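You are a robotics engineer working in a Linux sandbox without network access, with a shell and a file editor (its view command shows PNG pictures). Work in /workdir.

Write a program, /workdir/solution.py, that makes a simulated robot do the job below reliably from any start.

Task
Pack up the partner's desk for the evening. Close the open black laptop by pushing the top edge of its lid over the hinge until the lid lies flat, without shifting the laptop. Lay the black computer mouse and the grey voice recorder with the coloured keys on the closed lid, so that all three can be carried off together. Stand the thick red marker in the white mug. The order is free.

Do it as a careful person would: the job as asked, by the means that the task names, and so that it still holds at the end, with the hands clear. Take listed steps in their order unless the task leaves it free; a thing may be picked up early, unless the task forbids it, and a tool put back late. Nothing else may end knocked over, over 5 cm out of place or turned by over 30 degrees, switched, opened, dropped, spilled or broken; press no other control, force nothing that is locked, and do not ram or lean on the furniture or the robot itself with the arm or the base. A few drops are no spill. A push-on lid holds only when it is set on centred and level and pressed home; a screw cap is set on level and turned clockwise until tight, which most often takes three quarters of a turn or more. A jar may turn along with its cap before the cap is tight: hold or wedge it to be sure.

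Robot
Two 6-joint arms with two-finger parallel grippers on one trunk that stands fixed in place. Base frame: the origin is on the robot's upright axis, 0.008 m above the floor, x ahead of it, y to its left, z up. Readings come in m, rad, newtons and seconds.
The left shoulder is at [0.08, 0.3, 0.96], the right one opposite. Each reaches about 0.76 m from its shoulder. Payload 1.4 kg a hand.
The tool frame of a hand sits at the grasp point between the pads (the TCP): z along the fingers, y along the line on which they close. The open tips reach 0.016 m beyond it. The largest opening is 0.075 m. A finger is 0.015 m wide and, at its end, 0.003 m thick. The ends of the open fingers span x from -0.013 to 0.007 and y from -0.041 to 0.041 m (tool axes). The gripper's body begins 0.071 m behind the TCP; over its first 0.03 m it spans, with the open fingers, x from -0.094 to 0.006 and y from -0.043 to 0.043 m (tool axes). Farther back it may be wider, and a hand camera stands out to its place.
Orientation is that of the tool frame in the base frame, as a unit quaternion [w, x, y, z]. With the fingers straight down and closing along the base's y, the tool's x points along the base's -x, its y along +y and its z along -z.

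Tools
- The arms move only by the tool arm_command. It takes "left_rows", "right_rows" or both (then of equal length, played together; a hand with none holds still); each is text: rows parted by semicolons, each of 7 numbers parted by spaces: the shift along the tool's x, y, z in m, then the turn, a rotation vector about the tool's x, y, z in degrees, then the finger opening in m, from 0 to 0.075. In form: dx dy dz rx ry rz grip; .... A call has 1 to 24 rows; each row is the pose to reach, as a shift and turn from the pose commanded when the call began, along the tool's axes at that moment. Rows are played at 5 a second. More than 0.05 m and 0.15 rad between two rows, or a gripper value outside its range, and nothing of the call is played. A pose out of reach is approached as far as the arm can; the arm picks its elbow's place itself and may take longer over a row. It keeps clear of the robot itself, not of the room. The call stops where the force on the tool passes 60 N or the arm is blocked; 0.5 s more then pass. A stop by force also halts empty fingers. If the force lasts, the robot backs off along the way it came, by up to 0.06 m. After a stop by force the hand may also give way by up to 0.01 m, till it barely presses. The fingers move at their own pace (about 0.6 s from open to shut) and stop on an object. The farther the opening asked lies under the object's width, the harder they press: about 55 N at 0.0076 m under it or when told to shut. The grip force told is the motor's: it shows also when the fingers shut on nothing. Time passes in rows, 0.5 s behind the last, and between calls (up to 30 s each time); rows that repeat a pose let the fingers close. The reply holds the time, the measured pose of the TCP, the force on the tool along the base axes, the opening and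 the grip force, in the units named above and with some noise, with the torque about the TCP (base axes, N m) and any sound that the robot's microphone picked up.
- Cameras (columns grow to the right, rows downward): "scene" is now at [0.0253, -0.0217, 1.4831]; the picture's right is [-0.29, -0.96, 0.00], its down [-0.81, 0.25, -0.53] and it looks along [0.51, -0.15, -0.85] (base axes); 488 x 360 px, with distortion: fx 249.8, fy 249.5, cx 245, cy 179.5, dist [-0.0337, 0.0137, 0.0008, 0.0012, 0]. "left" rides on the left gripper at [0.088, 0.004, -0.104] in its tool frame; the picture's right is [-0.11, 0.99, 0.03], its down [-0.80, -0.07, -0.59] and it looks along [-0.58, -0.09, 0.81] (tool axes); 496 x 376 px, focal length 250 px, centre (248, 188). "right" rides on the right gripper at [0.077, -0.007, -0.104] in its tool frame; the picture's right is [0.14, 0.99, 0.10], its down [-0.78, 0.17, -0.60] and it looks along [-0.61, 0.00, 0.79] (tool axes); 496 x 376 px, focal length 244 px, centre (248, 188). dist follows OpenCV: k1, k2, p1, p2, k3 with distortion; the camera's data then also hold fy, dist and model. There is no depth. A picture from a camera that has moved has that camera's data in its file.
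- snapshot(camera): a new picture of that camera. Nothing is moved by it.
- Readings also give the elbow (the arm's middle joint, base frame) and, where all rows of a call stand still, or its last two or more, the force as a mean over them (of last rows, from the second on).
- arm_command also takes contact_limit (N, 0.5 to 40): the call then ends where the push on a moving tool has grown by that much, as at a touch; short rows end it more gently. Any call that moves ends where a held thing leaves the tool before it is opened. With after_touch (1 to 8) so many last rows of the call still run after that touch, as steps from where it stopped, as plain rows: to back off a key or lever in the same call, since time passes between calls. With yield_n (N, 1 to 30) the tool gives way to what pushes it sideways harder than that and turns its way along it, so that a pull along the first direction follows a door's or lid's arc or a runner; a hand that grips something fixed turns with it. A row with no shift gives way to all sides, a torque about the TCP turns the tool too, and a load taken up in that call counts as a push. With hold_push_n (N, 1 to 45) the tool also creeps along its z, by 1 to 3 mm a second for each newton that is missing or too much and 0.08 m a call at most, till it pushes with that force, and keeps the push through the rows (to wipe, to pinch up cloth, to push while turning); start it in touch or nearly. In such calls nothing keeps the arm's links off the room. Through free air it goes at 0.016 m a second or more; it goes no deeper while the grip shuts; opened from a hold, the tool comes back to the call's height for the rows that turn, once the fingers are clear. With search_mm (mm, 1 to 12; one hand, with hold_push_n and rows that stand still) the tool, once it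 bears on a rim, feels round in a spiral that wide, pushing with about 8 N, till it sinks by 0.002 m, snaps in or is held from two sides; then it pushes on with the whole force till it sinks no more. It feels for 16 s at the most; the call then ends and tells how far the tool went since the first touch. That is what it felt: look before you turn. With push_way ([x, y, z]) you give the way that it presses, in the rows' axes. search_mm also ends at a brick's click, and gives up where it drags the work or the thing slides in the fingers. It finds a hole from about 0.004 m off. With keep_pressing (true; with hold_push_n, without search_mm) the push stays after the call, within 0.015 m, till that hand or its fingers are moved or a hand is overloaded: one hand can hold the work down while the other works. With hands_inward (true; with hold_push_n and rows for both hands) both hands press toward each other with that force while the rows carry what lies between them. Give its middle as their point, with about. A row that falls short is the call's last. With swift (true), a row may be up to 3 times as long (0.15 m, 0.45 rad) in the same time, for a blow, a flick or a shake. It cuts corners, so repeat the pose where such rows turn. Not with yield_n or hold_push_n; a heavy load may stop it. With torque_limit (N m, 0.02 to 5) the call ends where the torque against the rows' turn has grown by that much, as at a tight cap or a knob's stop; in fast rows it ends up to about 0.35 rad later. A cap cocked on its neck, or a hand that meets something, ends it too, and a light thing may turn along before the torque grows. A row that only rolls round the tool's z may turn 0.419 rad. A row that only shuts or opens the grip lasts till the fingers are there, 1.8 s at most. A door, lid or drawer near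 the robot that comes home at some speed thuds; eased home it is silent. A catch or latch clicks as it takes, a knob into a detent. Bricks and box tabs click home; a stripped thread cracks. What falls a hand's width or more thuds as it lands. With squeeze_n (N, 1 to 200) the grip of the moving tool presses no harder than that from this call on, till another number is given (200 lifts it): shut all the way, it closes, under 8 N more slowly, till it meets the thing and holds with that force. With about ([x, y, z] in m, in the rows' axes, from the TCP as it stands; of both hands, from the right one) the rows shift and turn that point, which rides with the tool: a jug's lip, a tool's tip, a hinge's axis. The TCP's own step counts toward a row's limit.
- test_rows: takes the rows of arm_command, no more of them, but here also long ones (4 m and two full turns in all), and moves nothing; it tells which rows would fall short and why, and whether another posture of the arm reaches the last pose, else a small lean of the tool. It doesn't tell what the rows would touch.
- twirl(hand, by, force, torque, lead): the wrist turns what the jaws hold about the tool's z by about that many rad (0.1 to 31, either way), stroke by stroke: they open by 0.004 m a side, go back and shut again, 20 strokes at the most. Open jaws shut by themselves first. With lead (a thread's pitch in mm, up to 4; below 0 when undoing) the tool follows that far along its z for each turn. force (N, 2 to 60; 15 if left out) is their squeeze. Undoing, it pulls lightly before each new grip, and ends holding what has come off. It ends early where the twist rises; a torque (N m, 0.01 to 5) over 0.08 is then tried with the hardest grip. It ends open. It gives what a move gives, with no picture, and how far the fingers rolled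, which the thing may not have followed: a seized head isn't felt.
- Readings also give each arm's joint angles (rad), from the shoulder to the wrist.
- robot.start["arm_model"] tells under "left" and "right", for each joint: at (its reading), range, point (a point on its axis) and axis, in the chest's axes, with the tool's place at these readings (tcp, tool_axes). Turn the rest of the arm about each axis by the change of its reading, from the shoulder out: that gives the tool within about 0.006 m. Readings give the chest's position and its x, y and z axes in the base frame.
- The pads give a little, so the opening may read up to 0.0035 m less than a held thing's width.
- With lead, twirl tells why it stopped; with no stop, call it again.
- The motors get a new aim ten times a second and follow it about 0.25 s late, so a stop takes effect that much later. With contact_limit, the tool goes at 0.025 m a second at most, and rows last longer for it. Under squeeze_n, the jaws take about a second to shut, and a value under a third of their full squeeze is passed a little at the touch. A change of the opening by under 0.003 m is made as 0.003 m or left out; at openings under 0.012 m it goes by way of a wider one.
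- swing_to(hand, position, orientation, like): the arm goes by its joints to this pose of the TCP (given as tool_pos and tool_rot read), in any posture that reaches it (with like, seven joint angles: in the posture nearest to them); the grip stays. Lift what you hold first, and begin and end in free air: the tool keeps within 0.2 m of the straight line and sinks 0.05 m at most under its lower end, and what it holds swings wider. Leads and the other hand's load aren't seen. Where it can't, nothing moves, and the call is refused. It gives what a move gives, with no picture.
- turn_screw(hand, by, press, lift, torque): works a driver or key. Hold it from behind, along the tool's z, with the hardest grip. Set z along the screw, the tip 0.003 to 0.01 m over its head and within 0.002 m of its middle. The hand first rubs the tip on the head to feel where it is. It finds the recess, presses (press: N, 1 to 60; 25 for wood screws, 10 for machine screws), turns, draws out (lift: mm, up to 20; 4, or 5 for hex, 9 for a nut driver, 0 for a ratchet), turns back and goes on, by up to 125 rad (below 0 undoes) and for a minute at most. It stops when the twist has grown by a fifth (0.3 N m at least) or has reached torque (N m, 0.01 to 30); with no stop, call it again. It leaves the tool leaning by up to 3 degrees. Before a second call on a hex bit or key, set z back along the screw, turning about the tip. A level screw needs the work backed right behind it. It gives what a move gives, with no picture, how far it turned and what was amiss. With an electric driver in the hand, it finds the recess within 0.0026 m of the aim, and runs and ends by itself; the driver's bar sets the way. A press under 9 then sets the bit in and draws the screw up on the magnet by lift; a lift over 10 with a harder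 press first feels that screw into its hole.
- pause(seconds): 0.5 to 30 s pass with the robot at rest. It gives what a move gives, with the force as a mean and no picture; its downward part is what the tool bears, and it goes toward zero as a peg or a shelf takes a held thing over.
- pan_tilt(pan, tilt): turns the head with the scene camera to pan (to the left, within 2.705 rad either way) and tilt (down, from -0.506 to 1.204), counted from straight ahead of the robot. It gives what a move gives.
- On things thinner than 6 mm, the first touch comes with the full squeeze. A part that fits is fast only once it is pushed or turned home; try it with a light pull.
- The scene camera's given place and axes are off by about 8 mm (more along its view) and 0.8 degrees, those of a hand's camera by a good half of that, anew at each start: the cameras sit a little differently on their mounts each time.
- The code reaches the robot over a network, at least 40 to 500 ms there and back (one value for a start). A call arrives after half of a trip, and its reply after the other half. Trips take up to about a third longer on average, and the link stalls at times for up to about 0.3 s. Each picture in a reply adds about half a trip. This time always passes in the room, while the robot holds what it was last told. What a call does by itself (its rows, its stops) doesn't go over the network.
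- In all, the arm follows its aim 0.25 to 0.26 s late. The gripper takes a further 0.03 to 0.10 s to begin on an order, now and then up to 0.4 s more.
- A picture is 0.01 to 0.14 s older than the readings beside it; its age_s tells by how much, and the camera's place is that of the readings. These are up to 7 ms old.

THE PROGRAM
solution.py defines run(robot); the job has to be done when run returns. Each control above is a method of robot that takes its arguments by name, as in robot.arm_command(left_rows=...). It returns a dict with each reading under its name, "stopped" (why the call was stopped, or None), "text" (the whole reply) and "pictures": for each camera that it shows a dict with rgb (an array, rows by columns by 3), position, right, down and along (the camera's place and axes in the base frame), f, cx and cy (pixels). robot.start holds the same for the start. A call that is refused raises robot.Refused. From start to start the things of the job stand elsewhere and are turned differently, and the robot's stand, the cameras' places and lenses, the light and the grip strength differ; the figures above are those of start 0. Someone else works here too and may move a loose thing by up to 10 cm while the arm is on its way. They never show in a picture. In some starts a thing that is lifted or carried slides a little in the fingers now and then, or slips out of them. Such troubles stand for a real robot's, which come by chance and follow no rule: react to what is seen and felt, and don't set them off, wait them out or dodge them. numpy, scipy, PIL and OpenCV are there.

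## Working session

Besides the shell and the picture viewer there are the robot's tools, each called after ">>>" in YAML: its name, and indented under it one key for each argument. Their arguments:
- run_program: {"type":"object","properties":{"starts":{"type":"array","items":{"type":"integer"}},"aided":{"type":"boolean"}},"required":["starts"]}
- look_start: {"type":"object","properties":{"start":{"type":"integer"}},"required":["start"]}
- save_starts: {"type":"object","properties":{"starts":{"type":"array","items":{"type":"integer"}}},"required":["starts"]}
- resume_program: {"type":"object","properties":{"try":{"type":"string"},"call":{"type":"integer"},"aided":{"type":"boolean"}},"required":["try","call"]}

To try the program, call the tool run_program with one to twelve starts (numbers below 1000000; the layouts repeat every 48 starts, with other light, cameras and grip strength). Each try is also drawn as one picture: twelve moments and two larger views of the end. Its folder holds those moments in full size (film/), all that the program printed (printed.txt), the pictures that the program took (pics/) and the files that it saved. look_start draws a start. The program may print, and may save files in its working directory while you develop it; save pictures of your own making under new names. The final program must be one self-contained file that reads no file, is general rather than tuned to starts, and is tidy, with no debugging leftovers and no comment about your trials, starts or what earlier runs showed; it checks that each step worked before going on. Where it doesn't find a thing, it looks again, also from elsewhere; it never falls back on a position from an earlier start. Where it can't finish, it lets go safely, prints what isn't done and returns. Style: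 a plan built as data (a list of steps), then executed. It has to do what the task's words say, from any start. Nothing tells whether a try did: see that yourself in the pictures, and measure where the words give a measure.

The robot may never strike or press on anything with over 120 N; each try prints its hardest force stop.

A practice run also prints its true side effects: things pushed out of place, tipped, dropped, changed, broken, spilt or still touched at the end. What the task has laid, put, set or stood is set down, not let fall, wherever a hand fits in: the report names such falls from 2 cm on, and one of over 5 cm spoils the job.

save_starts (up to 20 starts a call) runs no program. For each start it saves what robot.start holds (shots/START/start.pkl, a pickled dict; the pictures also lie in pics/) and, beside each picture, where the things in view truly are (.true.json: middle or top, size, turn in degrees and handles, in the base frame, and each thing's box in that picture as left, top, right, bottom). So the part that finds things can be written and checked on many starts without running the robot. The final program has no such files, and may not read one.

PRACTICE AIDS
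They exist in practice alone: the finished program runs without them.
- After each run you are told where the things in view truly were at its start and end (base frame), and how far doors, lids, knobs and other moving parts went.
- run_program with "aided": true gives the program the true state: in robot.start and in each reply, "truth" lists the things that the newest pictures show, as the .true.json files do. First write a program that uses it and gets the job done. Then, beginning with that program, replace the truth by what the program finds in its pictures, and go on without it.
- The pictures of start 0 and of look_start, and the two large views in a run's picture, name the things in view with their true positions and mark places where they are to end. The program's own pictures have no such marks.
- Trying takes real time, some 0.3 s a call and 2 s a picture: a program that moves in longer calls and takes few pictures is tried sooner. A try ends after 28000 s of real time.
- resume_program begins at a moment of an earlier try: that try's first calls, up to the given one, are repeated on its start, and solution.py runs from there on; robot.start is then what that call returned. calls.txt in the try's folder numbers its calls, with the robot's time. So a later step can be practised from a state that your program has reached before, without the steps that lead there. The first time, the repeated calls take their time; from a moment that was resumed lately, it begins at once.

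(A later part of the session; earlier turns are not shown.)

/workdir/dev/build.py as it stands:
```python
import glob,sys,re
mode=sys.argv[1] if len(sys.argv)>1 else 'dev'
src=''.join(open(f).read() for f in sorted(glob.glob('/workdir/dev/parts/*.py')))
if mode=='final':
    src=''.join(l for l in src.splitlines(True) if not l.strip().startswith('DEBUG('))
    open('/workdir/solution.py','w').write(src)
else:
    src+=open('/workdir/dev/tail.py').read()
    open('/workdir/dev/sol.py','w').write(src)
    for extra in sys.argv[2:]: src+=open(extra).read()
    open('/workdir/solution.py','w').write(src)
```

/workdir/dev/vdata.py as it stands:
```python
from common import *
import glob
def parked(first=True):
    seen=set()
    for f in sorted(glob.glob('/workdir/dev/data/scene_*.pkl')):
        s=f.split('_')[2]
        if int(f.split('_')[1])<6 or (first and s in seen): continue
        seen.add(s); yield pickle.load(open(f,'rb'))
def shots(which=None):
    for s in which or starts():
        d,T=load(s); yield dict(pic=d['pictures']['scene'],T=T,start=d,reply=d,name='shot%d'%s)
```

>>> run_program:
  starts: [241,243,246,249,250,251,253,254,257,258,261,262]

```text
start 241: the program ran to its end; ended at 359 s after 287 calls; force stops 0; side effects: none; picture: runs/050_start241/film.png
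truly, at the start (base frame, m): partner laptop lid middle [0.542, -0.172, 0.88], turned to 101.3 degrees (shut 0.0, open 105.0); computer mouse middle [0.561, 0.169, 0.758], turned -84.0 degrees; partner laptop middle [0.513, -0.029, 0.748], turned -169.0 degrees; voice recorder middle [0.39, 0.162, 0.751], turned -79.0 degrees; marker middle [0.385, 0.238, 0.749], turned 20.0 degrees; mug middle [0.498, 0.31, 0.788], turned -179.0 degrees; voice recorder record key middle [0.386, 0.162, 0.764], slid to -0.0 (shut 0.0, open 0.002); voice recorder stop key middle [0.364, 0.157, 0.764], slid to -0.0 (shut 0.0, open 0.002); partner laptop power key middle [0.386, -0.154, 0.755], slid to -0.0 (shut 0.0, open 0.002); voice recorder play key middle [0.343, 0.153, 0.764], slid to -0.0 (shut 0.0, open 0.002); partner laptop print key middle [0.375, -0.102, 0.755], slid to -0.0 (shut 0.0, open 0.002); court diary middle [0.788, 0.299, 0.78], turned -76.0 degrees; summons sheet middle [0.687, 0.561, 0.741], its own corners [[0.519, 0.631, 0.741], [0.564, 0.426, 0.741], [0.854, 0.49, 0.741], [0.809, 0.695, 0.74]], 100% lying open; paper stack middle [0.817, 0.3, 0.754], turned -76.0 degrees
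truly, at the end (base frame, m): partner laptop lid middle [0.513, -0.028, 0.762], turned to -0.0 degrees (shut 0.0, open 105.0); computer mouse middle [0.423, -0.062, 0.783], turned -165.0 degrees; partner laptop middle [0.513, -0.029, 0.748], turned -169.0 degrees; voice recorder middle [0.567, -0.016, 0.776], turned -33.0 degrees; marker middle [0.526, 0.315, 0.816], turned -100.0 degrees; mug middle [0.499, 0.308, 0.788], turned -179.0 degrees
truly, parts that move: partner laptop lid turns from 0 (shut) to 105 (open) degrees: 101.3 at the start, -0 to 101.3 on the way, -0 at the end; voice recorder record key slides from 0 (shut) to 2 (open) mm: -0 at the start, -0 to -0 on the way, -0 at the end; voice recorder stop key slides from 0 (shut) to 2 (open) mm: -0 at the start, -0 to -0 on the way, -0 at the end; partner laptop power key slides from 0 (shut) to 2 (open) mm: -0 at the start, -0 to -0 on the way, -0 at the end; voice recorder play key slides from 0 (shut) to 2 (open) mm: -0 at the start, -0 to -0 on the way, -0 at the end; partner laptop print key slides from 0 (shut) to 2 (open) mm: -0 at the start, -0 to -0 on the way, -0 at the end
Setback: stopped in row 8 (right hand): the held thing left the tool; the commanded pose is now the measured one
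The desk is packed up.

start 243: the program ran to its end; ended at 354 s after 283 calls; force stops 0; side effects: none; picture: runs/050_start243/film.png
truly, at the start (base frame, m): partner laptop lid middle [0.609, -0.326, 0.885], turned to 105.0 degrees (shut 0.0, open 105.0); computer mouse middle [0.611, -0.034, 0.768], turned -83.0 degrees; partner laptop middle [0.458, -0.305, 0.755], turned -98.0 degrees; voice recorder middle [0.435, 0.058, 0.758], turned 133.0 degrees; marker middle [0.436, 0.341, 0.756], turned -87.0 degrees; mug middle [0.625, 0.204, 0.795], turned 63.0 degrees; partner laptop print key middle [0.48, -0.459, 0.762], slid to -0.0 (shut 0.0, open 0.002); partner laptop power key middle [0.533, -0.466, 0.762], slid to -0.0 (shut 0.0, open 0.002); voice recorder play key middle [0.47, 0.091, 0.771], slid to -0.0 (shut 0.0, open 0.002); voice recorder stop key middle [0.454, 0.076, 0.771], slid to -0.0 (shut 0.0, open 0.002); voice recorder record key middle [0.438, 0.06, 0.771], slid to -0.0 (shut 0.0, open 0.002); summons sheet middle [0.792, 0.442, 0.748], its own corners [[0.634, 0.533, 0.748], [0.654, 0.324, 0.748], [0.95, 0.351, 0.748], [0.93, 0.56, 0.748]], 100% lying open
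truly, at the end (base frame, m): partner laptop lid middle [0.457, -0.305, 0.769], turned to -0.0 degrees (shut 0.0, open 105.0); computer mouse middle [0.459, -0.36, 0.792], turned -137.0 degrees; partner laptop middle [0.458, -0.305, 0.755], turned -98.0 degrees; voice recorder middle [0.473, -0.21, 0.783], turned 82.0 degrees; marker middle [0.641, 0.19, 0.824], turned 166.0 degrees; mug middle [0.626, 0.204, 0.795], turned 63.0 degrees; voice recorder record key middle [0.477, -0.211, 0.796], slid to -0.0 (shut 0.0, open 0.002); voice recorder stop key middle [0.498, -0.214, 0.796], slid to -0.0 (shut 0.0, open 0.002); voice recorder play key middle [0.52, -0.217, 0.796], slid to -0.0 (shut 0.0, open 0.002)
truly, parts that move: partner laptop lid turns from 0 (shut) to 105 (open) degrees: 105 at the start, -0 to 105.1 on the way, -0 at the end; partner laptop print key slides from 0 (shut) to 2 (open) mm: -0 at the start, -0 to -0 on the way, -0 at the end; partner laptop power key slides from 0 (shut) to 2 (open) mm: -0 at the start, -0 to -0 on the way, -0 at the end; voice recorder play key slides from 0 (shut) to 2 (open) mm: -0 at the start, -0 to -0 on the way, -0 at the end; voice recorder stop key slides from 0 (shut) to 2 (open) mm: -0 at the start, -0 to -0 on the way, -0 at the end; voice recorder record key slides from 0 (shut) to 2 (open) mm: -0 at the start, -0 to -0 on the way, -0 at the end
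The desk is packed up.

start 246: the program ran to its end; ended at 350 s after 285 calls; force stops 0; side effects: none; picture: runs/050_start246/film.png
truly, at the start (base frame, m): partner laptop lid middle [0.564, -0.341, 0.893], turned to 105.0 degrees (shut 0.0, open 105.0); computer mouse middle [0.634, 0.069, 0.773], turned 165.0 degrees; partner laptop middle [0.54, -0.19, 0.762], turned -171.0 degrees; voice recorder middle [0.468, 0.071, 0.766], turned 104.0 degrees; marker middle [0.492, 0.277, 0.764], turned 90.0 degrees; mug middle [0.656, 0.206, 0.802], turned 92.0 degrees; voice recorder record key middle [0.472, 0.071, 0.779], slid to -0.0 (shut 0.0, open 0.002); voice recorder stop key middle [0.493, 0.077, 0.779], slid to -0.0 (shut 0.0, open 0.002); voice recorder play key middle [0.514, 0.082, 0.779], slid to -0.0 (shut 0.0, open 0.002); partner laptop power key middle [0.408, -0.309, 0.769], slid to -0.0 (shut 0.0, open 0.002); partner laptop print key middle [0.399, -0.256, 0.769], slid to -0.0 (shut 0.0, open 0.002); mobile phone middle [0.538, -0.817, 0.759], turned -86.0 degrees; summons sheet middle [0.791, 0.449, 0.755], its own corners [[0.631, 0.535, 0.756], [0.657, 0.327, 0.756], [0.951, 0.363, 0.756], [0.926, 0.571, 0.755]], 100% lying open
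truly, at the end (base frame, m): partner laptop lid middle [0.54, -0.189, 0.776], turned to -0.0 degrees (shut 0.0, open 105.0); computer mouse middle [0.432, -0.206, 0.798], turned -171.0 degrees; partner laptop middle [0.54, -0.19, 0.762], turned -171.0 degrees; voice recorder middle [0.581, -0.192, 0.79], turned 143.0 degrees; marker middle [0.678, 0.198, 0.831], turned 33.0 degrees; mug middle [0.658, 0.205, 0.802], turned 92.0 degrees
truly, parts that move: partner laptop lid turns from 0 (shut) to 105 (open) degrees: 105 at the start, -0 to 105 on the way, -0 at the end; voice recorder record key slides from 0 (shut) to 2 (open) mm: -0 at the start, -0 to -0 on the way, -0 at the end; voice recorder stop key slides from 0 (shut) to 2 (open) mm: -0 at the start, -0 to -0 on the way, -0 at the end; voice recorder play key slides from 0 (shut) to 2 (open) mm: -0 at the start, -0 to -0 on the way, -0 at the end; partner laptop power key slides from 0 (shut) to 2 (open) mm: -0 at the start, -0 to -0 on the way, -0 at the end; partner laptop print key slides from 0 (shut) to 2 (open) mm: -0 at the start, -0 to -0 on the way, -0 at the end
The desk is packed up.

start 249: the program ran to its end; ended at 390 s after 234 calls; force stops 0; side effects: none; picture: runs/050_start249/film.png
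truly, at the start (base frame, m): partner laptop lid middle [0.582, -0.206, 0.881], turned to 105.0 degrees (shut 0.0, open 105.0); computer mouse middle [0.643, 0.152, 0.762], turned 75.0 degrees; partner laptop middle [0.585, -0.054, 0.751], turned 179.0 degrees; voice recorder middle [0.477, 0.182, 0.755], turned 10.0 degrees; marker middle [0.443, 0.379, 0.753], turned 77.0 degrees; mug middle [0.526, 0.36, 0.791], turned -150.0 degrees; voice recorder record key middle [0.478, 0.178, 0.768], slid to -0.0 (shut 0.0, open 0.002); partner laptop power key middle [0.434, -0.148, 0.758], slid to -0.0 (shut 0.0, open 0.002); voice recorder stop key middle [0.482, 0.156, 0.768], slid to -0.0 (shut 0.0, open 0.002); voice recorder play key middle [0.485, 0.134, 0.768], slid to -0.0 (shut 0.0, open 0.002); partner laptop print key middle [0.435, -0.094, 0.758], slid to -0.0 (shut 0.0, open 0.002)
truly, at the end (base frame, m): partner laptop lid middle [0.585, -0.053, 0.765], turned to -0.0 degrees (shut 0.0, open 105.0); computer mouse middle [0.613, -0.035, 0.786], turned 60.0 degrees; partner laptop middle [0.585, -0.054, 0.751], turned 179.0 degrees; voice recorder middle [0.494, -0.053, 0.779], turned -2.0 degrees; marker middle [0.542, 0.358, 0.82], turned 180.0 degrees; mug middle [0.532, 0.36, 0.791], turned -150.0 degrees
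truly, parts that move: partner laptop lid turns from 0 (shut) to 105 (open) degrees: 105 at the start, -0 to 105 on the way, -0 at the end; voice recorder record key slides from 0 (shut) to 2 (open) mm: -0 at the start, -0 to -0 on the way, -0 at the end; partner laptop power key slides from 0 (shut) to 2 (open) mm: -0 at the start, -0 to -0 on the way, -0 at the end; voice recorder stop key slides from 0 (shut) to 2 (open) mm: -0 at the start, -0 to -0 on the way, -0 at the end; voice recorder play key slides from 0 (shut) to 2 (open) mm: -0 at the start, -0 to -0 on the way, -0 at the end; partner laptop print key slides from 0 (shut) to 2 (open) mm: -0 at the start, -0 to -0 on the way, -0 at the end
The desk is packed up.

start 250: the program ran to its end; ended at 343 s after 253 calls; force stops 0; side effects: none; picture: runs/050_start250/film.png
truly, at the start (base frame, m): partner laptop lid middle [0.553, -0.28, 0.882], turned to 105.1 degrees (shut 0.0, open 105.0); computer mouse middle [0.609, 0.191, 0.764], turned 176.0 degrees; partner laptop middle [0.504, -0.135, 0.751], turned -161.0 degrees; voice recorder middle [0.436, 0.139, 0.755], turned 134.0 degrees; marker middle [0.397, 0.294, 0.753], turned 103.0 degrees; mug middle [0.493, 0.313, 0.791], turned 107.0 degrees; voice recorder play key middle [0.471, 0.172, 0.768], slid to -0.0 (shut 0.0, open 0.002); voice recorder stop key middle [0.455, 0.157, 0.768], slid to -0.0 (shut 0.0, open 0.002); voice recorder record key middle [0.439, 0.142, 0.768], slid to -0.0 (shut 0.0, open 0.002); partner laptop power key middle [0.394, -0.275, 0.758], slid to -0.0 (shut 0.0, open 0.002); partner laptop print key middle [0.377, -0.224, 0.758], slid to -0.0 (shut 0.0, open 0.002); mobile phone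 middle [0.619, -0.724, 0.748], turned -78.0 degrees; court diary middle [0.81, 0.307, 0.784], turned -73.0 degrees; summons sheet middle [0.698, 0.564, 0.744], its own corners [[0.527, 0.628, 0.745], [0.581, 0.425, 0.745], [0.868, 0.501, 0.745], [0.815, 0.704, 0.744]], 100% lying open
truly, at the end (base frame, m): partner laptop lid middle [0.504, -0.134, 0.765], turned to -0.0 degrees (shut 0.0, open 105.0); computer mouse middle [0.504, -0.134, 0.788], turned 23.0 degrees; partner laptop middle [0.504, -0.135, 0.751], turned -161.0 degrees; voice recorder middle [0.402, -0.177, 0.779], turned -162.0 degrees; marker middle [0.481, 0.303, 0.82], turned 164.0 degrees; mug middle [0.496, 0.315, 0.791], turned 108.0 degrees; voice recorder record key middle [0.401, -0.173, 0.792], slid to -0.0 (shut 0.0, open 0.002); voice recorder stop key middle [0.394, -0.152, 0.792], slid to -0.0 (shut 0.0, open 0.002); voice recorder play key middle [0.387, -0.132, 0.792], slid to -0.0 (shut 0.0, open 0.002)
truly, parts that move: partner laptop lid turns from 0 (shut) to 105 (open) degrees: 105.1 at the start, -0 to 105.1 on the way, -0 at the end; voice recorder play key slides from 0 (shut) to 2 (open) mm: -0 at the start, -0 to -0 on the way, -0 at the end; voice recorder stop key slides from 0 (shut) to 2 (open) mm: -0 at the start, -0 to -0 on the way, -0 at the end; voice recorder record key slides from 0 (shut) to 2 (open) mm: -0 at the start, -0 to -0 on the way, -0 at the end; partner laptop power key slides from 0 (shut) to 2 (open) mm: -0 at the start, -0 to -0 on the way, -0 at the end; partner laptop print key slides from 0 (shut) to 2 (open) mm: -0 at the start, -0 to -0 on the way, -0 at the end
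The desk is packed up.

start 251: the program ran to its end; ended at 396 s after 229 calls; force stops 0; side effects: none; picture: runs/050_start251/film.png
truly, at the start (base frame, m): partner laptop lid middle [0.518, -0.283, 0.889], turned to 105.0 degrees (shut 0.0, open 105.0); computer mouse middle [0.63, 0.132, 0.772], turned -54.0 degrees; partner laptop middle [0.534, -0.13, 0.76], turned 174.0 degrees; voice recorder middle [0.452, 0.116, 0.764], turned -88.0 degrees; marker middle [0.37, 0.278, 0.762], turned -104.0 degrees; mug middle [0.496, 0.362, 0.8], turned 108.0 degrees; voice recorder play key middle [0.404, 0.115, 0.777], slid to -0.0 (shut 0.0, open 0.002); voice recorder stop key middle [0.426, 0.115, 0.777], slid to -0.0 (shut 0.0, open 0.002); voice recorder record key middle [0.448, 0.116, 0.777], slid to -0.0 (shut 0.0, open 0.002); partner laptop print key middle [0.381, -0.158, 0.766], slid to -0.0 (shut 0.0, open 0.002); summons sheet middle [0.733, 0.536, 0.753], its own corners [[0.564, 0.602, 0.754], [0.614, 0.398, 0.754], [0.902, 0.469, 0.753], [0.852, 0.673, 0.753]], 100% lying open; mobile phone middle [0.634, -0.751, 0.757], turned -79.0 degrees; court diary middle [0.836, 0.251, 0.793], turned -70.0 degrees
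truly, at the end (base frame, m): partner laptop lid middle [0.534, -0.129, 0.774], turned to -0.0 degrees (shut 0.0, open 105.0); computer mouse middle [0.443, -0.115, 0.797], turned 172.0 degrees; partner laptop middle [0.534, -0.13, 0.76], turned 174.0 degrees; voice recorder middle [0.565, -0.134, 0.788], turned -4.0 degrees; marker middle [0.515, 0.354, 0.822], turned 70.0 degrees; mug middle [0.504, 0.362, 0.8], turned 109.0 degrees
truly, parts that move: partner laptop lid turns from 0 (shut) to 105 (open) degrees: 105 at the start, -0 to 105 on the way, -0 at the end; voice recorder play key slides from 0 (shut) to 2 (open) mm: -0 at the start, -0 to -0 on the way, -0 at the end; voice recorder stop key slides from 0 (shut) to 2 (open) mm: -0 at the start, -0 to -0 on the way, -0 at the end; voice recorder record key slides from 0 (shut) to 2 (open) mm: -0 at the start, -0 to -0 on the way, -0 at the end; partner laptop print key slides from 0 (shut) to 2 (open) mm: -0 at the start, -0 to -0 on the way, -0 at the end
The desk is packed up.

start 253: the program ran to its end; ended at 418 s after 278 calls; force stops 0; side effects: none; picture: runs/050_start253/film.png
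truly, at the start (base frame, m): partner laptop lid middle [0.498, -0.399, 0.894], turned to 100.7 degrees (shut 0.0, open 105.0); computer mouse middle [0.581, 0.028, 0.773], turned 163.0 degrees; partner laptop middle [0.521, -0.256, 0.761], turned 171.0 degrees; voice recorder middle [0.455, 0.048, 0.765], turned 4.0 degrees; marker middle [0.433, 0.208, 0.763], turned -101.0 degrees; mug middle [0.624, 0.151, 0.801], turned 142.0 degrees; partner laptop power key middle [0.358, -0.328, 0.768], slid to -0.0 (shut 0.0, open 0.002); voice recorder record key middle [0.456, 0.044, 0.778], slid to -0.0 (shut 0.0, open 0.002); voice recorder stop key middle [0.457, 0.022, 0.778], slid to -0.0 (shut 0.0, open 0.002); partner laptop print key middle [0.367, -0.275, 0.768], slid to -0.0 (shut 0.0, open 0.002); voice recorder play key middle [0.459, 0.0, 0.778], slid to -0.0 (shut 0.0, open 0.002); mobile phone middle [0.424, -0.871, 0.759], turned -92.0 degrees; summons sheet middle [0.799, 0.364, 0.754], its own corners [[0.648, 0.465, 0.755], [0.653, 0.255, 0.755], [0.95, 0.262, 0.754], [0.945, 0.472, 0.754]], 100% lying open
truly, at the end (base frame, m): partner laptop lid middle [0.521, -0.255, 0.775], turned to -0.0 degrees (shut 0.0, open 105.0); computer mouse middle [0.441, -0.244, 0.798], turned 171.0 degrees; partner laptop middle [0.521, -0.256, 0.761], turned 171.0 degrees; voice recorder middle [0.563, -0.274, 0.789], turned -9.0 degrees; marker middle [0.645, 0.145, 0.823], turned -131.0 degrees; mug middle [0.623, 0.15, 0.801], turned 142.0 degrees; voice recorder play key middle [0.555, -0.321, 0.802], slid to -0.0 (shut 0.0, open 0.002); voice recorder stop key middle [0.559, -0.299, 0.802], slid to -0.0 (shut 0.0, open 0.002); voice recorder record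 key middle [0.562, -0.278, 0.802], slid to -0.0 (shut 0.0, open 0.002)
truly, parts that move: partner laptop lid turns from 0 (shut) to 105 (open) degrees: 100.7 at the start, -0 to 100.7 on the way, -0 at the end; partner laptop power key slides from 0 (shut) to 2 (open) mm: -0 at the start, -0 to -0 on the way, -0 at the end; voice recorder record key slides from 0 (shut) to 2 (open) mm: -0 at the start, -0 to -0 on the way, -0 at the end; voice recorder stop key slides from 0 (shut) to 2 (open) mm: -0 at the start, -0 to -0 on the way, -0 at the end; partner laptop print key slides from 0 (shut) to 2 (open) mm: -0 at the start, -0 to -0 on the way, -0 at the end; voice recorder play key slides from 0 (shut) to 2 (open) mm: -0 at the start, -0 to -0 on the way, -0 at the end
The desk is packed up.

start 254: the program ran to its end; ended at 484 s after 318 calls; force stops 0; side effects: none; picture: runs/050_start254/film.png
truly, at the start (base frame, m): partner laptop lid middle [0.556, -0.285, 0.895], turned to 105.0 degrees (shut 0.0, open 105.0); computer mouse middle [0.603, 0.098, 0.775], turned 167.0 degrees; partner laptop middle [0.568, -0.133, 0.765], turned 175.0 degrees; voice recorder middle [0.498, 0.094, 0.768], turned -6.0 degrees; marker middle [0.495, 0.25, 0.766], turned 87.0 degrees; mug middle [0.626, 0.25, 0.805], turned -166.0 degrees; partner laptop power key middle [0.411, -0.218, 0.772], slid to -0.0 (shut 0.0, open 0.002); voice recorder record key middle [0.498, 0.09, 0.781], slid to -0.0 (shut 0.0, open 0.002); partner laptop print key middle [0.416, -0.164, 0.772], slid to -0.0 (shut 0.0, open 0.002); voice recorder stop key middle [0.496, 0.068, 0.781], slid to -0.0 (shut 0.0, open 0.002); voice recorder play key middle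 [0.494, 0.046, 0.781], slid to -0.0 (shut 0.0, open 0.002); summons sheet middle [0.786, 0.444, 0.758], its own corners [[0.625, 0.529, 0.758], [0.652, 0.321, 0.758], [0.947, 0.359, 0.758], [0.92, 0.568, 0.758]], 100% lying open
truly, at the end (base frame, m): partner laptop lid middle [0.568, -0.132, 0.779], turned to -0.0 degrees (shut 0.0, open 105.0); computer mouse middle [0.47, -0.127, 0.8], turned 174.0 degrees; partner laptop middle [0.568, -0.133, 0.765], turned 175.0 degrees; voice recorder middle [0.619, -0.145, 0.793], turned -50.0 degrees; marker middle [0.642, 0.252, 0.834], turned 65.0 degrees; mug middle [0.627, 0.249, 0.805], turned -166.0 degrees
truly, parts that move: partner laptop lid turns from 0 (shut) to 105 (open) degrees: 105 at the start, -0 to 105 on the way, -0 at the end; partner laptop power key slides from 0 (shut) to 2 (open) mm: -0 at the start, -0 to -0 on the way, -0 at the end; voice recorder record key slides from 0 (shut) to 2 (open) mm: -0 at the start, -0 to -0 on the way, -0 at the end; partner laptop print key slides from 0 (shut) to 2 (open) mm: -0 at the start, -0 to -0 on the way, -0 at the end; voice recorder stop key slides from 0 (shut) to 2 (open) mm: -0 at the start, -0 to -0 on the way, -0 at the end; voice recorder play key slides from 0 (shut) to 2 (open) mm: -0 at the start, -0 to -0 on the way, -0 at the end
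The desk is packed up.

start 257: the program ran to its end; ended at 291 s after 251 calls; force stops 0; side effects: none; picture: runs/050_start257/film.png
truly, at the start (base frame, m): partner laptop lid middle [0.553, -0.282, 0.888], turned to 101.5 degrees (shut 0.0, open 105.0); computer mouse middle [0.601, 0.059, 0.768], turned 117.0 degrees; partner laptop middle [0.553, -0.136, 0.756], turned -180.0 degrees; voice recorder middle [0.453, 0.106, 0.76], turned -178.0 degrees; marker middle [0.529, 0.347, 0.758], turned 177.0 degrees; mug middle [0.594, 0.241, 0.796], turned 69.0 degrees; voice recorder play key middle [0.451, 0.154, 0.772], slid to -0.0 (shut 0.0, open 0.002); voice recorder stop key middle [0.452, 0.132, 0.772], slid to -0.0 (shut 0.0, open 0.002); voice recorder record key middle [0.453, 0.11, 0.772], slid to -0.0 (shut 0.0, open 0.002); partner laptop power key middle [0.404, -0.234, 0.763], slid to -0.0 (shut 0.0, open 0.002); mobile phone middle [0.562, -0.784, 0.753], turned -87.0 degrees; partner laptop print key middle [0.403, -0.18, 0.763], slid to -0.0 (shut 0.0, open 0.002)
truly, at the end (base frame, m): partner laptop lid middle [0.553, -0.135, 0.77], turned to -0.0 degrees (shut 0.0, open 105.0); computer mouse middle [0.483, -0.095, 0.792], turned 91.0 degrees; partner laptop middle [0.553, -0.136, 0.756], turned -180.0 degrees; voice recorder middle [0.613, -0.143, 0.784], turned 136.0 degrees; marker middle [0.598, 0.227, 0.825], turned 143.0 degrees; mug middle [0.597, 0.238, 0.796], turned 70.0 degrees
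truly, parts that move: partner laptop lid turns from 0 (shut) to 105 (open) degrees: 101.5 at the start, -0 to 101.5 on the way, -0 at the end; voice recorder play key slides from 0 (shut) to 2 (open) mm: -0 at the start, -0 to -0 on the way, -0 at the end; voice recorder stop key slides from 0 (shut) to 2 (open) mm: -0 at the start, -0 to -0 on the way, -0 at the end; voice recorder record key slides from 0 (shut) to 2 (open) mm: -0 at the start, -0 to -0 on the way, -0 at the end; partner laptop power key slides from 0 (shut) to 2 (open) mm: -0 at the start, -0 to -0 on the way, -0 at the end; partner laptop print key slides from 0 (shut) to 2 (open) mm: -0 at the start, -0 to -0 on the way, -0 at the end
The desk is packed up.

start 258: the program ran to its end; ended at 418 s after 320 calls; force stops 0; side effects: none; picture: runs/050_start258/film.png
truly, at the start (base frame, m): partner laptop lid middle [0.582, -0.452, 0.884], turned to 105.0 degrees (shut 0.0, open 105.0); computer mouse middle [0.635, 0.104, 0.766], turned -173.0 degrees; partner laptop middle [0.566, -0.3, 0.754], turned -174.0 degrees; voice recorder middle [0.474, 0.084, 0.758], turned 102.0 degrees; marker middle [0.441, 0.219, 0.756], turned -54.0 degrees; mug middle [0.586, 0.319, 0.794], turned 72.0 degrees; partner laptop power key middle [0.427, -0.411, 0.761], slid to -0.0 (shut 0.0, open 0.002); voice recorder record key middle [0.478, 0.084, 0.771], slid to -0.0 (shut 0.0, open 0.002); voice recorder stop key middle [0.5, 0.089, 0.771], slid to -0.0 (shut 0.0, open 0.002); voice recorder play key middle [0.521, 0.094, 0.771], slid to -0.0 (shut 0.0, open 0.002); partner laptop print key middle [0.422, -0.358, 0.761], slid to -0.0 (shut 0.0, open 0.002); mobile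 phone middle [0.528, -0.858, 0.751], turned -87.0 degrees; summons sheet middle [0.806, 0.403, 0.747], its own corners [[0.648, 0.492, 0.747], [0.669, 0.283, 0.747], [0.964, 0.314, 0.747], [0.943, 0.522, 0.747]], 100% lying open
truly, at the end (base frame, m): partner laptop lid middle [0.566, -0.299, 0.768], turned to -0.0 degrees (shut 0.0, open 105.0); computer mouse middle [0.45, -0.323, 0.791], turned 10.0 degrees; partner laptop middle [0.566, -0.3, 0.754], turned -174.0 degrees; voice recorder middle [0.601, -0.298, 0.782], turned 35.0 degrees; marker middle [0.581, 0.29, 0.823], turned -152.0 degrees; mug middle [0.593, 0.315, 0.794], turned 83.0 degrees; voice recorder record key middle [0.603, -0.301, 0.795], slid to -0.0 (shut 0.0, open 0.002)
truly, parts that move: partner laptop lid turns from 0 (shut) to 105 (open) degrees: 105 at the start, -0 to 105 on the way, -0 at the end; partner laptop power key slides from 0 (shut) to 2 (open) mm: -0 at the start, -0 to -0 on the way, -0 at the end; voice recorder record key slides from 0 (shut) to 2 (open) mm: -0 at the start, -0 to -0 on the way, -0 at the end; voice recorder stop key slides from 0 (shut) to 2 (open) mm: -0 at the start, -0 to -0 on the way, -0 at the end; voice recorder play key slides from 0 (shut) to 2 (open) mm: -0 at the start, -0 to -0 on the way, -0 at the end; partner laptop print key slides from 0 (shut) to 2 (open) mm: -0 at the start, -0 to -0 on the way, -0 at the end
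The desk is packed up.

start 261: the program ran to its end; ended at 422 s after 288 calls; force stops 0; side effects: none; picture: runs/050_start261/film.png
truly, at the start (base frame, m): partner laptop lid middle [0.693, -0.198, 0.883], turned to 105.0 degrees (shut 0.0, open 105.0); computer mouse middle [0.633, 0.208, 0.765], turned -70.0 degrees; partner laptop middle [0.576, -0.099, 0.753], turned -130.0 degrees; voice recorder middle [0.478, 0.187, 0.757], turned -105.0 degrees; marker middle [0.492, 0.392, 0.755], turned -179.0 degrees; mug middle [0.631, 0.365, 0.793], turned 101.0 degrees; voice recorder play key middle [0.432, 0.2, 0.77], slid to -0.0 (shut 0.0, open 0.002); voice recorder stop key middle [0.453, 0.194, 0.77], slid to -0.0 (shut 0.0, open 0.002); partner laptop print key middle [0.513, -0.241, 0.76], slid to -0.0 (shut 0.0, open 0.002); voice recorder record key middle [0.474, 0.188, 0.77], slid to -0.0 (shut 0.0, open 0.002); partner laptop power key middle [0.553, -0.275, 0.76], slid to -0.0 (shut 0.0, open 0.002)
truly, at the end (base frame, m): partner laptop lid middle [0.575, -0.098, 0.767], turned to -0.0 degrees (shut 0.0, open 105.0); computer mouse middle [0.497, -0.162, 0.79], turned -122.0 degrees; partner laptop middle [0.576, -0.099, 0.753], turned -130.0 degrees; voice recorder middle [0.596, -0.081, 0.781], turned -133.0 degrees; marker middle [0.631, 0.344, 0.822], turned 150.0 degrees; mug middle [0.631, 0.365, 0.793], turned 101.0 degrees
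truly, parts that move: partner laptop lid turns from 0 (shut) to 105 (open) degrees: 105 at the start, -0 to 105 on the way, -0 at the end; voice recorder play key slides from 0 (shut) to 2 (open) mm: -0 at the start, -0 to -0 on the way, -0 at the end; voice recorder stop key slides from 0 (shut) to 2 (open) mm: -0 at the start, -0 to -0 on the way, -0 at the end; partner laptop print key slides from 0 (shut) to 2 (open) mm: -0 at the start, -0 to -0 on the way, -0 at the end; voice recorder record key slides from 0 (shut) to 2 (open) mm: -0 at the start, -0 to -0 on the way, -0 at the end; partner laptop power key slides from 0 (shut) to 2 (open) mm: -0 at the start, -0 to -0 on the way, -0 at the end
The desk is packed up.

start 262: the program ran to its end; ended at 333 s after 292 calls; force stops 0; side effects: none; picture: runs/050_start262/film.png
truly, at the start (base frame, m): partner laptop lid middle [0.592, -0.199, 0.889], turned to 105.0 degrees (shut 0.0, open 105.0); computer mouse middle [0.568, 0.236, 0.769], turned -119.0 degrees; partner laptop middle [0.549, -0.052, 0.758], turned -164.0 degrees; voice recorder middle [0.426, 0.17, 0.762], turned -117.0 degrees; marker middle [0.413, 0.447, 0.76], turned -63.0 degrees; mug middle [0.521, 0.376, 0.798], turned 98.0 degrees; voice recorder play key middle [0.383, 0.192, 0.775], slid to -0.0 (shut 0.0, open 0.002); voice recorder stop key middle [0.403, 0.182, 0.775], slid to -0.0 (shut 0.0, open 0.002); voice recorder record key middle [0.422, 0.172, 0.775], slid to -0.0 (shut 0.0, open 0.002); partner laptop power key middle [0.433, -0.187, 0.765], slid to -0.0 (shut 0.0, open 0.002); partner laptop print key middle [0.418, -0.136, 0.765], slid to -0.0 (shut 0.0, open 0.002)
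truly, at the end (base frame, m): partner laptop lid middle [0.549, -0.051, 0.772], turned to -0.0 degrees (shut 0.0, open 105.0); computer mouse middle [0.465, -0.111, 0.793], turned -162.0 degrees; partner laptop middle [0.549, -0.052, 0.758], turned -164.0 degrees; voice recorder middle [0.608, -0.055, 0.786], turned -135.0 degrees; marker middle [0.524, 0.357, 0.827], turned 41.0 degrees; mug middle [0.526, 0.377, 0.798], turned 101.0 degrees
truly, parts that move: partner laptop lid turns from 0 (shut) to 105 (open) degrees: 105 at the start, -0 to 105 on the way, -0 at the end; voice recorder play key slides from 0 (shut) to 2 (open) mm: -0 at the start, -0 to -0 on the way, -0 at the end; voice recorder stop key slides from 0 (shut) to 2 (open) mm: -0 at the start, -0 to -0 on the way, -0 at the end; voice recorder record key slides from 0 (shut) to 2 (open) mm: -0 at the start, -0 to -0 on the way, -0 at the end; partner laptop power key slides from 0 (shut) to 2 (open) mm: -0 at the start, -0 to -0 on the way, -0 at the end; partner laptop print key slides from 0 (shut) to 2 (open) mm: -0 at the start, -0 to -0 on the way, -0 at the end
The desk is packed up.
```

View /workdir/runs/050_start251/film.png

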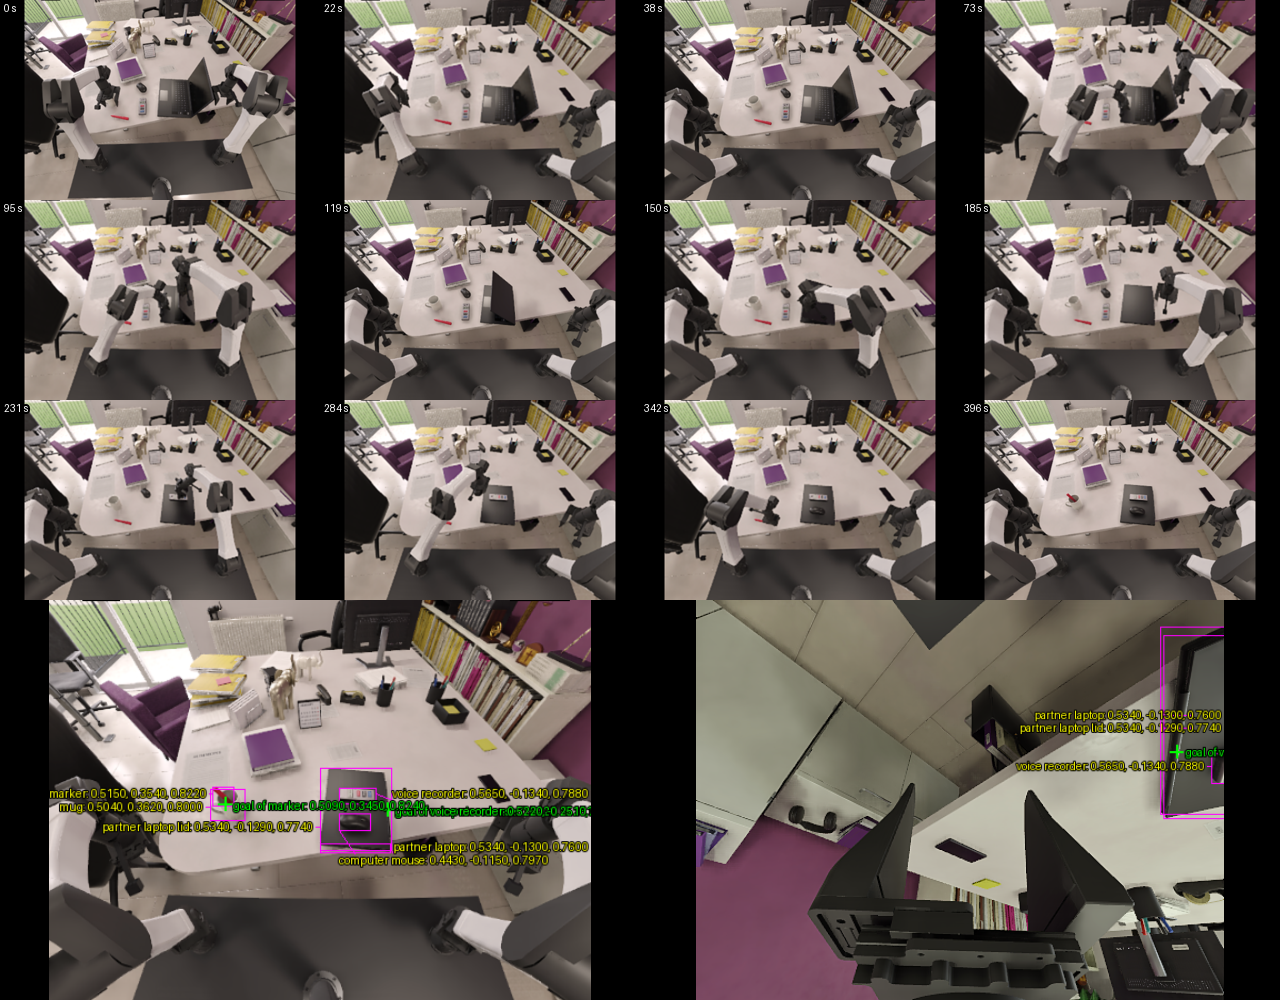

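```bash
cd /workdir/dev && python3 build.py final && cd .. && sed -n 560,905p solution.py
```

```text
                        "blue": ramp(np.minimum(blue - red, 4 * (green - red)) / (blue + 0.2), 0.06, 0.35),
                        "pale": np.zeros_like(self.light)}
        self.taken = np.zeros(self.light.shape, bool)
        self.contrasts = {}

    def project(self, points):
        local = (points - self.origin) @ self.axes.T
        flat = np.clip(local[..., :2] / np.maximum(local[..., 2:], 0.005), -3, 3)
        k1, k2, p1, p2, k3 = self.distortion
        square, skew = dot(flat, flat)[..., None], np.array([p2, p1])
        swell = 1 + square * (k1 + square * (k2 + square * k3)) + 2 * (flat @ skew)[..., None]
        return self.centre + self.focus * (flat * swell + square * skew)

    def shows(self, points):
        pixels = self.project(points)
        return ((pixels >= 0) & (pixels <= self.extent - 1)).all(axis=-1)

    def sample(self, image, points):
        pixels = np.clip(np.rint(self.project(points)).astype(int), 0, self.extent - 1)
        return image[pixels[..., 1], pixels[..., 0]]

    def scale(self, point):
        """Pixels for each metre at the point."""
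        return self.focus[0] / max(dot(point - self.origin, self.axes[2]), 0.05)

    def mask(self, parts, border=0):
        """The window of the picture that convex parts appear in, and their mask within it."""
        hulls = [cv2.convexHull(np.int32(16 * self.project(points)))[:, 0] for points in parts]
        corners = np.vstack(hulls) // 16
        low = np.clip(corners.min(axis=0) - border, 0, self.extent - 1)
        high = np.clip(corners.max(axis=0) + border + 2, low + 1, self.extent)
        mask = np.zeros((high - low)[::-1], np.float32)
        for hull in hulls:
            cv2.fillConvexPoly(mask, hull - 16 * low.astype(np.int32), 1.0, shift=4)
        return np.s_[low[1]:high[1], low[0]:high[0]], mask

    def contrast(self, colour, blur):
        if (colour, blur) not in self.contrasts:
            self.contrasts[colour, blur] = self.colours[colour] - cv2.GaussianBlur(self.colours[colour], (0, 0), blur)
        return self.contrasts[colour, blur]

    def evidence(self, thing, blur):
        """For each patch of the thing, how much its colour stands out along its outline."""
        masks = {colour: self.mask(parts) for colour, parts in thing.patches().items()}
        return np.array([np.vdot(self.contrast(colour, blur)[window], mask)
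                         for colour, (window, mask) in masks.items()])

    def ideal(self, thing, blur):
        """The evidence that a perfect picture would give."""
        masks = [self.mask(parts, 3 * blur)[1] for parts in thing.patches().values()]
        ideals = np.array([np.vdot(mask - cv2.GaussianBlur(mask, (0, 0), blur), mask) for mask in masks])
        return np.maximum(ideals, 0.2 * ideals.max() + 1)

    def fit(self, guess, doubts, blurs, trust=0.003, starts=None):
        """Varies a guess along the rows of doubts until its outline fits; gives it and how well each patch does."""
        doubts = doubts[doubts.any(axis=1)]
        change = np.zeros(len(doubts))
        for blur in blurs:
            ideal = self.ideal(guess.varied(change @ doubts), blur)

            def misfit(trial):
                return trust * dot(trial, trial) - np.mean(self.evidence(guess.varied(trial @ doubts), blur) / ideal)

            if starts is not None and blur == blurs[0]:
                change = min(starts[:, :len(doubts)], key=misfit)
            simplex = change + np.eye(len(doubts) + 1, len(doubts), -1) * blur / blurs[0]
            change = minimize(misfit, change, method="Nelder-Mead",
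                              options={"initial_simplex": simplex, "xatol": 0.02, "fatol": np.inf, "maxfev": 250}).x
        thing = guess.varied(change @ doubts)
        return thing, self.evidence(thing, blur) / ideal

    def blank(self, solids):
        """Takes solids that are accounted for out of the search for other things."""
        window, mask = self.mask([solid.corners(0.005) for solid in solids])
        self.colours["dark"][window] *= 1 - mask
        self.taken[window] |= mask > 0
        self.contrasts = {}

    def blank_laptop(self, laptop):
        """Blanks the laptop; on its shut lid, what is uneven then counts as dark, and what is lighter as pale."""
        self.blank(laptop.solids())
        window, mask = self.mask([laptop.solids()[1].corners(-0.016 * (1 - UP))])
        if laptop.looks_shut and mask.any():
            light = self.light[window]
            edges = ndimage.gaussian_gradient_magnitude(np.log(light + 0.15), 2.0)
            relief = ramp(edges / max(np.median(edges[mask > 0]), 0.002), 2.0, 4.0) * mask
            self.colours["dark"][window] += ndimage.minimum_filter(ndimage.maximum_filter(relief, 9), 15)
            ground = ndimage.grey_opening(light, round(0.075 * self.scale(laptop.foot)))
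            self.colours["pale"][window] = ramp(light - ground.clip(np.median(light[mask > 0])), 0.08, 0.25) * mask
            self.contrasts = {}

    def best_fit(self, guesses, doubts, blurs):
        """Fits the likeliest of the guesses; gives it and how well its worst patch does."""
        guess = max(guesses, key=lambda guess: self.evidence(guess, blurs[0]).min())
        thing, qualities = self.fit(guess, np.diag(doubts), blurs)
        return thing, qualities.min()


CELL = 0.004
LEAST_QUALITY = {"dark": 0.17, "blue": 0.03, "red": 0.22, "pale": 0.25}


def desk_map(height):
    """A grid of points at a height, over all that lies ahead of the robot and near enough to be worked on."""
    x, y = np.arange(0.24, 0.92, CELL), np.arange(-0.7, 0.7, CELL)
    return np.stack(np.broadcast_arrays(x[:, None], y, height), axis=-1)


def peaks(scores, points, least, count):
    tops = (scores == ndimage.maximum_filter(scores, 9)) & (scores > least)
    return points[tops][np.argsort(-scores[tops])[:count]]


def fit_laptop(view, guesses, doubts, blurs, expected):
    """The best fit that the guesses lead to; of lid angles that look alike, the expected one is favoured."""
    def likeness(fit):
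        match = view.evidence(fit[0], 12)[0] / np.sqrt(view.ideal(fit[0], 12)[0])
        return match * (1 - 0.15 * abs(fit[0].angle - expected))

    return max((view.best_fit([guess], doubts, blurs) for guess in guesses), key=likeness, default=(None, 0.0))


def find_laptop(view, desk, known):
    """Fits the laptop's outline where it was last seen, or else wherever the picture is dark; or gives None."""
    expected = known.angle if known else np.pi / 2
    guesses = [Laptop(np.r_[known.foot[:2], desk], known.yaw, angle)
               for angle in np.radians([0, 6, *range(15, 121, 15)]) if known]
    old, old_quality = fit_laptop(view, guesses, [0.01, 0.01, 0.0, 0.04, 0.1], [12, 4], expected)
    if old_quality > 0.45:
        return old
    points = desk_map(desk)
    dark = ndimage.gaussian_filter(view.sample(view.colours["dark"], points), 0.1 / CELL, mode="constant")
    guesses = [Laptop(foot, yaw, angle) for foot in points[::10, ::10][dark[::10, ::10] > 0.25]
               for yaw, angle in grid(np.arange(18) * np.pi / 9, np.radians([60, 100] + [0, 30] * bool(known)))]
    guesses.sort(key=lambda guess: -view.evidence(guess, 24)[0])
    laptop, quality = fit_laptop(view, guesses[:6], [0.03, 0.03, 0.0, 0.2, 0.3], [24, 10, 4], expected)
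    if quality > max(0.37 if known else 0.25, old_quality + 0.08):
        if known and laptop.looks_shut:
            laptop.yaw = known.yaw + wrap(laptop.yaw - known.yaw, np.pi)
        return laptop
    return old if old_quality > 0.2 else None


def remoteness(world, name, points):
    """A penalty for places far from where the thing was last known to be."""
    if name not in world.things:
        return 0.0
    return 0.1 * ramp(np.linalg.norm((points - world.things[name].foot)[..., :2], axis=-1), 0.05, 0.35)


def find_thing(view, world, name, looks=None):
    """Fits a thing round the blobs of its colour, on the desk or the shut lid; gives the best fit or None."""
    size, looks = np.array(SIZES[name]), looks or PATCHES[name]
    colour, patch = list(looks.items())[-1]
    middle = (patch.min(axis=0) + patch.max(axis=0)) / 2 * size
    points = desk_map(world.desk + middle[2])
    on_laptop = world.laptop.margin(points) > 0
    points[on_laptop] += Laptop.SHUT_HEIGHT * UP
    blobs, spread = view.sample(view.colours[colour], points), np.ptp(patch * size, axis=0).max() / 4 / CELL
    blobs = ndimage.gaussian_filter(blobs, spread) - ndimage.gaussian_filter(blobs, 2 * spread)
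    blur = max(round(0.6 * spread * CELL * view.scale(points.mean(axis=(0, 1)))), 5)
    best, best_quality = None, LEAST_QUALITY[colour]
    for spot in peaks(blobs * view.shows(points) * (world.laptop.looks_shut | ~on_laptop), points, 0.02, 8):
        guesses = [Thing(name, spot - frame(yaw) @ middle, yaw, size, looks) for yaw in np.arange(30) * np.pi / 15]
        thing, quality = view.best_fit(guesses, [0.012, 0.012, 0.0, 0.2, 0.1 * (name == "mouse")], [blur, 4, 3])
        ring = carry(CIRCLE * (thing.size / 2 + 0.025), thing.foot + thing.size * UP / 2, frame(thing.yaw))
        quality -= np.mean(view.sample(view.colours[colour], ring) ** 3)
        quality -= max(abs(thing.size[0] / size[0] - 1) - 0.1, 0)
        quality *= view.shows(thing.patches()[colour][0]).all() * (1 - 5 * remoteness(world, name, thing.foot))
        if quality > best_quality:
            best, best_quality = thing, quality
    return best


def find_recorder(view, world, name):
    """The recorder by its keys, or else, as glare may bleach these, by its pale top on the shut lid."""
    by_keys, known = find_thing(view, world, name), world.things.get(name)
    if by_keys or not known:
        return by_keys
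    by_body = find_thing(view, world, name, {"pale": BODY[BODY[:, 2] > 0.5]})
    return by_body and replace(by_body, yaw=known.yaw + wrap(by_body.yaw - known.yaw, np.pi))


def find_mug(view, world, name="mug"):
    """Finds the mug by its light rim round a smooth, shaded opening, and its handle as a line beside it."""
    size = np.array(SIZES[name])
    points = desk_map(world.desk + size[2])
    light = np.log(cv2.GaussianBlur(view.light, (0, 0), 1.0) + 0.05)

    def rim_score(middles):
        rim, wall, well = (middles[..., None, :] + CIRCLE * (size[0] / 2 - inset) for inset in (0.002, 0.009, 0.02))
        steps = np.tanh((view.sample(light, rim) - view.sample(light, wall)) / 0.09)
        shades = view.sample(light, well)
        smooth = np.abs(shades - np.roll(shades, 1, axis=-1)) < 0.09
        plain = smooth & (shades > -1.0) & (view.sample(view.tint, well) < 0.15)
        plain |= view.sample(view.colours["red"], well) > 0.1
        return steps.mean(axis=-1) * ramp(plain.mean(axis=-1), 0.2, 0.75) - 3 * remoteness(world, name, middles)

    spots = peaks(rim_score(points) * ~view.sample(view.taken, points), points, 0.15, 6)
    spots = spots[:, None] + grid(*[np.linspace(-CELL, CELL, 9)] * 2, [0.0])
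    scores = rim_score(spots)
    if scores.max(initial=0.0) < 0.62:
        return None
    foot = spots.reshape(-1, 3)[scores.argmax()] - size * UP
    yaws, bend = np.radians(np.arange(0, 360, 10)), np.linspace(-1.2, 1.2, 13)
    handle = np.column_stack([0.04 + 0.031 * np.cos(bend), 0 * bend, 0.05 + 0.031 * np.sin(bend)])
    edges = np.minimum(ndimage.gaussian_gradient_magnitude(light, 1.0), 0.03)
    clean = ndimage.maximum_filter(np.maximum(view.tint / 0.2, view.colours["dark"] / 0.8), 9) < 1
    marks = view.sample(cv2.GaussianBlur(edges, (0, 0), 2.0) * clean, carry(handle, foot, frame(yaws)))
    return Thing(name, foot, yaws[np.sqrt(marks).sum(axis=1).argmax()], size)


def find_marker(view, world, name):
    """The marker where it lies, or else, if there is red within the mug's rim, upright in the mug."""
    mug = world.things.get("mug")
    if mug:
        opening = mug.foot + mug.size * UP + np.vstack([CIRCLE * radius for radius in np.linspace(0.005, 0.034, 8)])
        if view.sample(view.colours["red"], opening).mean() > 0.02:
            return upright_marker(mug)
    return find_thing(view, world, name)


def find_bare(view, world):
    """Spots well inside the parts of the desk that hold nothing but the small things of the job."""
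    points = desk_map(world.desk)
    plain = ((view.light > 0.6) & (ndimage.gaussian_gradient_magnitude(view.light, 2.5) < 0.009)
             & (cv2.GaussianBlur(view.tint, (0, 0), 2.5) < 0.12))
    labels = ndimage.label(ndimage.binary_erosion(view.sample(plain, points) & view.shows(points), iterations=2))[0]
    beside_any, beside_small = (clearance(points[..., None, :], 0.0, world.solids(*without)[1:]) < 0.04
                                for without in ((), ("laptop", "mug")))
    bare = np.isin(labels, labels[beside_any & (labels > 0)]) | beside_small
    room = CELL * ndimage.distance_transform_edt(ndimage.binary_closing(bare, iterations=4))
    return points[::6, ::6][room[::6, ::6] > 0.035]


def find_tip(view, colour, root, tip, doubt):
    """Where, on its own level, the tip of a rod of that colour is seen; None if it is not near where it should be."""
    points = tip + doubt * grid(*[np.linspace(-1.2, 1.2, 101)] * 2, [0.0]).reshape(101, 101, 3)
    labels, count = ndimage.label(view.sample(view.colours[colour], points) > 0.42)
    if not count:
        return None
    points = points[labels == np.bincount(labels[labels > 0]).argmax()]
    to_root, to_tip = root - view.origin, tip - view.origin
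    reach = points @ unit(to_tip - to_root * to_tip[2] / to_root[2])
    seen = points[reach > reach.max() - 0.009].mean(axis=0)
    return seen if np.linalg.norm(seen - tip) < doubt and len(points) > 100 else None


FINDERS = {"recorder": find_recorder, "mug": find_mug, "marker": find_marker, "mouse": find_thing}


class Eyes:
    """Finds the things with the head's camera and looks closer with those of the hands."""

    GLANCES = [(0.0, 0.95), (0.3, 0.8), (-0.3, 0.8)]

    def __init__(self, robot, world):
        self.robot, self.world, self.glance = robot, world, None
        self.sightings = {camera: [] for camera in robot.start["pictures"]}
        self.corrections = {camera: np.zeros(6) for camera in self.sightings}
        self.head = None

    def look(self, camera, glance=GLANCES[0]):
        if camera == "scene" and glance != self.glance:
            self.robot.pan_tilt(pan=glance[0], tilt=glance[1])
            self.glance = glance
        picture = self.robot.snapshot(camera=camera)["pictures"][camera]
        return View(picture, self.corrections[camera], self.world.desk, 2 if camera == "scene" else 1)

    def survey(self):
        """Brings the world up to date; what is missed is looked for again with the head turned."""
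        world = self.world
        world.unseen = {"laptop", *SIZES}
        for glance in self.GLANCES:
            view = self.look("scene", glance)
            laptop = find_laptop(view, world.desk, world.laptop)
            if not laptop:
                continue
            if "laptop" in world.unseen:
                world.laptop, self.head, first_view = laptop, view.origin, view
                world.unseen.remove("laptop")
            view.blank_laptop(laptop)
            for name, find in FINDERS.items():
                thing = find(view, world, name)
                if thing and name in world.unseen:
                    world.things[name] = thing
                    world.unseen.remove(name)
                if name in world.things:
                    view.blank((thing or world.things[name]).solids()[:1])
            if not world.unseen:
                break
        if "laptop" in world.unseen:
            raise Setback("the laptop is not to be seen")
        world.bare = find_bare(first_view, world)

    def calibrate(self, camera, arm):
        """Corrects a camera's place on its mount so that it sees the arm's shut fingertips where they are read."""
        view, tip = self.look(camera), arm.pos + arm.rot @ TIP
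        seen = find_tip(view, "dark", arm.pos - 0.004 * arm.rot[:, 0], tip, 0.042 if camera == "scene" else 0.014)
        if seen is None:
            return
        old = self.corrections[camera]
        self.sightings[camera].append([(view.axes @ (tip - view.origin) - old[:3]) @ turn(old[3:]),
                                       unit(view.axes @ (seen - view.origin))])
        places, rays = np.swapaxes(self.sightings[camera], 0, 1)
        doubts = np.array([0.006, 0.006, 0.01, 0.01, 0.01, 0.01])

        def misfit(change):
            shift, swing = np.split(change * doubts, 2)
            return np.r_[(unit(places @ turn(swing).T + shift) - rays).ravel() / 0.004, change]

        self.corrections[camera] = doubts * least_squares(misfit, np.zeros(6)).x

    def inspect(self, arm, thing):
        """The thing where the arm has to go for it: as the hand's camera sees it, allowing for the arm's own errors.

        A fainter likeness will do for a thing that was missed before and yet has stayed where it was.
        """
        view, steps = self.look(arm.side), np.linspace(-3, 3, 9)
        body = {"dark": BODY} if thing.name == "recorder" and not self.world.is_raised(thing) else {}
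        thing = replace(thing, looks={**PATCHES[thing.name], **body})
        doubts = np.diag([0.0, 0.0, 0.0, 0.09, 0.04 * (thing.name == "mouse")])
        doubts[:3, :3] = np.linalg.cholesky(0.01 * np.linalg.inv(arm.stiffness) + np.diag(1 - UP) * 0.004 ** 2).T
        seen, qualities = view.fit(thing, doubts, [12, 7, 4], 0.008, grid(steps, steps, steps, [0.0], [0.0]))
        least = 0.08 if self.world.vain_directions(thing) else 0.14
        if qualities.sum() < least * np.sqrt(len(qualities)) or np.linalg.norm(seen.foot - thing.foot) > 0.04:
            raise Setback(f"the {thing.name} is no longer where it was seen")
        return seen

    def search(self, arm, name):
        """Looks for a thing from a raised hand, whose view is lined up by the things that the head sees, too."""
        world, view = self.world, self.look(arm.side)
        fingers = [Solid(arm.pos + arm.rot @ [-0.003, 0.0, z], arm.rot, np.array([0.01, thickness + 0.004, 0.01]))
                   for z, _, thickness in FINGER]
        view.blank_laptop(world.laptop)
        view.blank(fingers)
        found = {other: find(view, world, other) for other, find in FINDERS.items()}
        shifts = [world.things[other].foot - thing.foot for other, thing in found.items()
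                  if thing and other not in world.unseen]
        shifts = [shift * (1 - UP) for shift in shifts if np.linalg.norm(shift) < 0.06] or [np.zeros(3)]
        if found[name]:
            world.things[name] = replace(found[name], foot=found[name].foot + np.median(shifts, axis=0))
            world.unseen.remove(name)


# ---------------------------------------------------------------- planning
```

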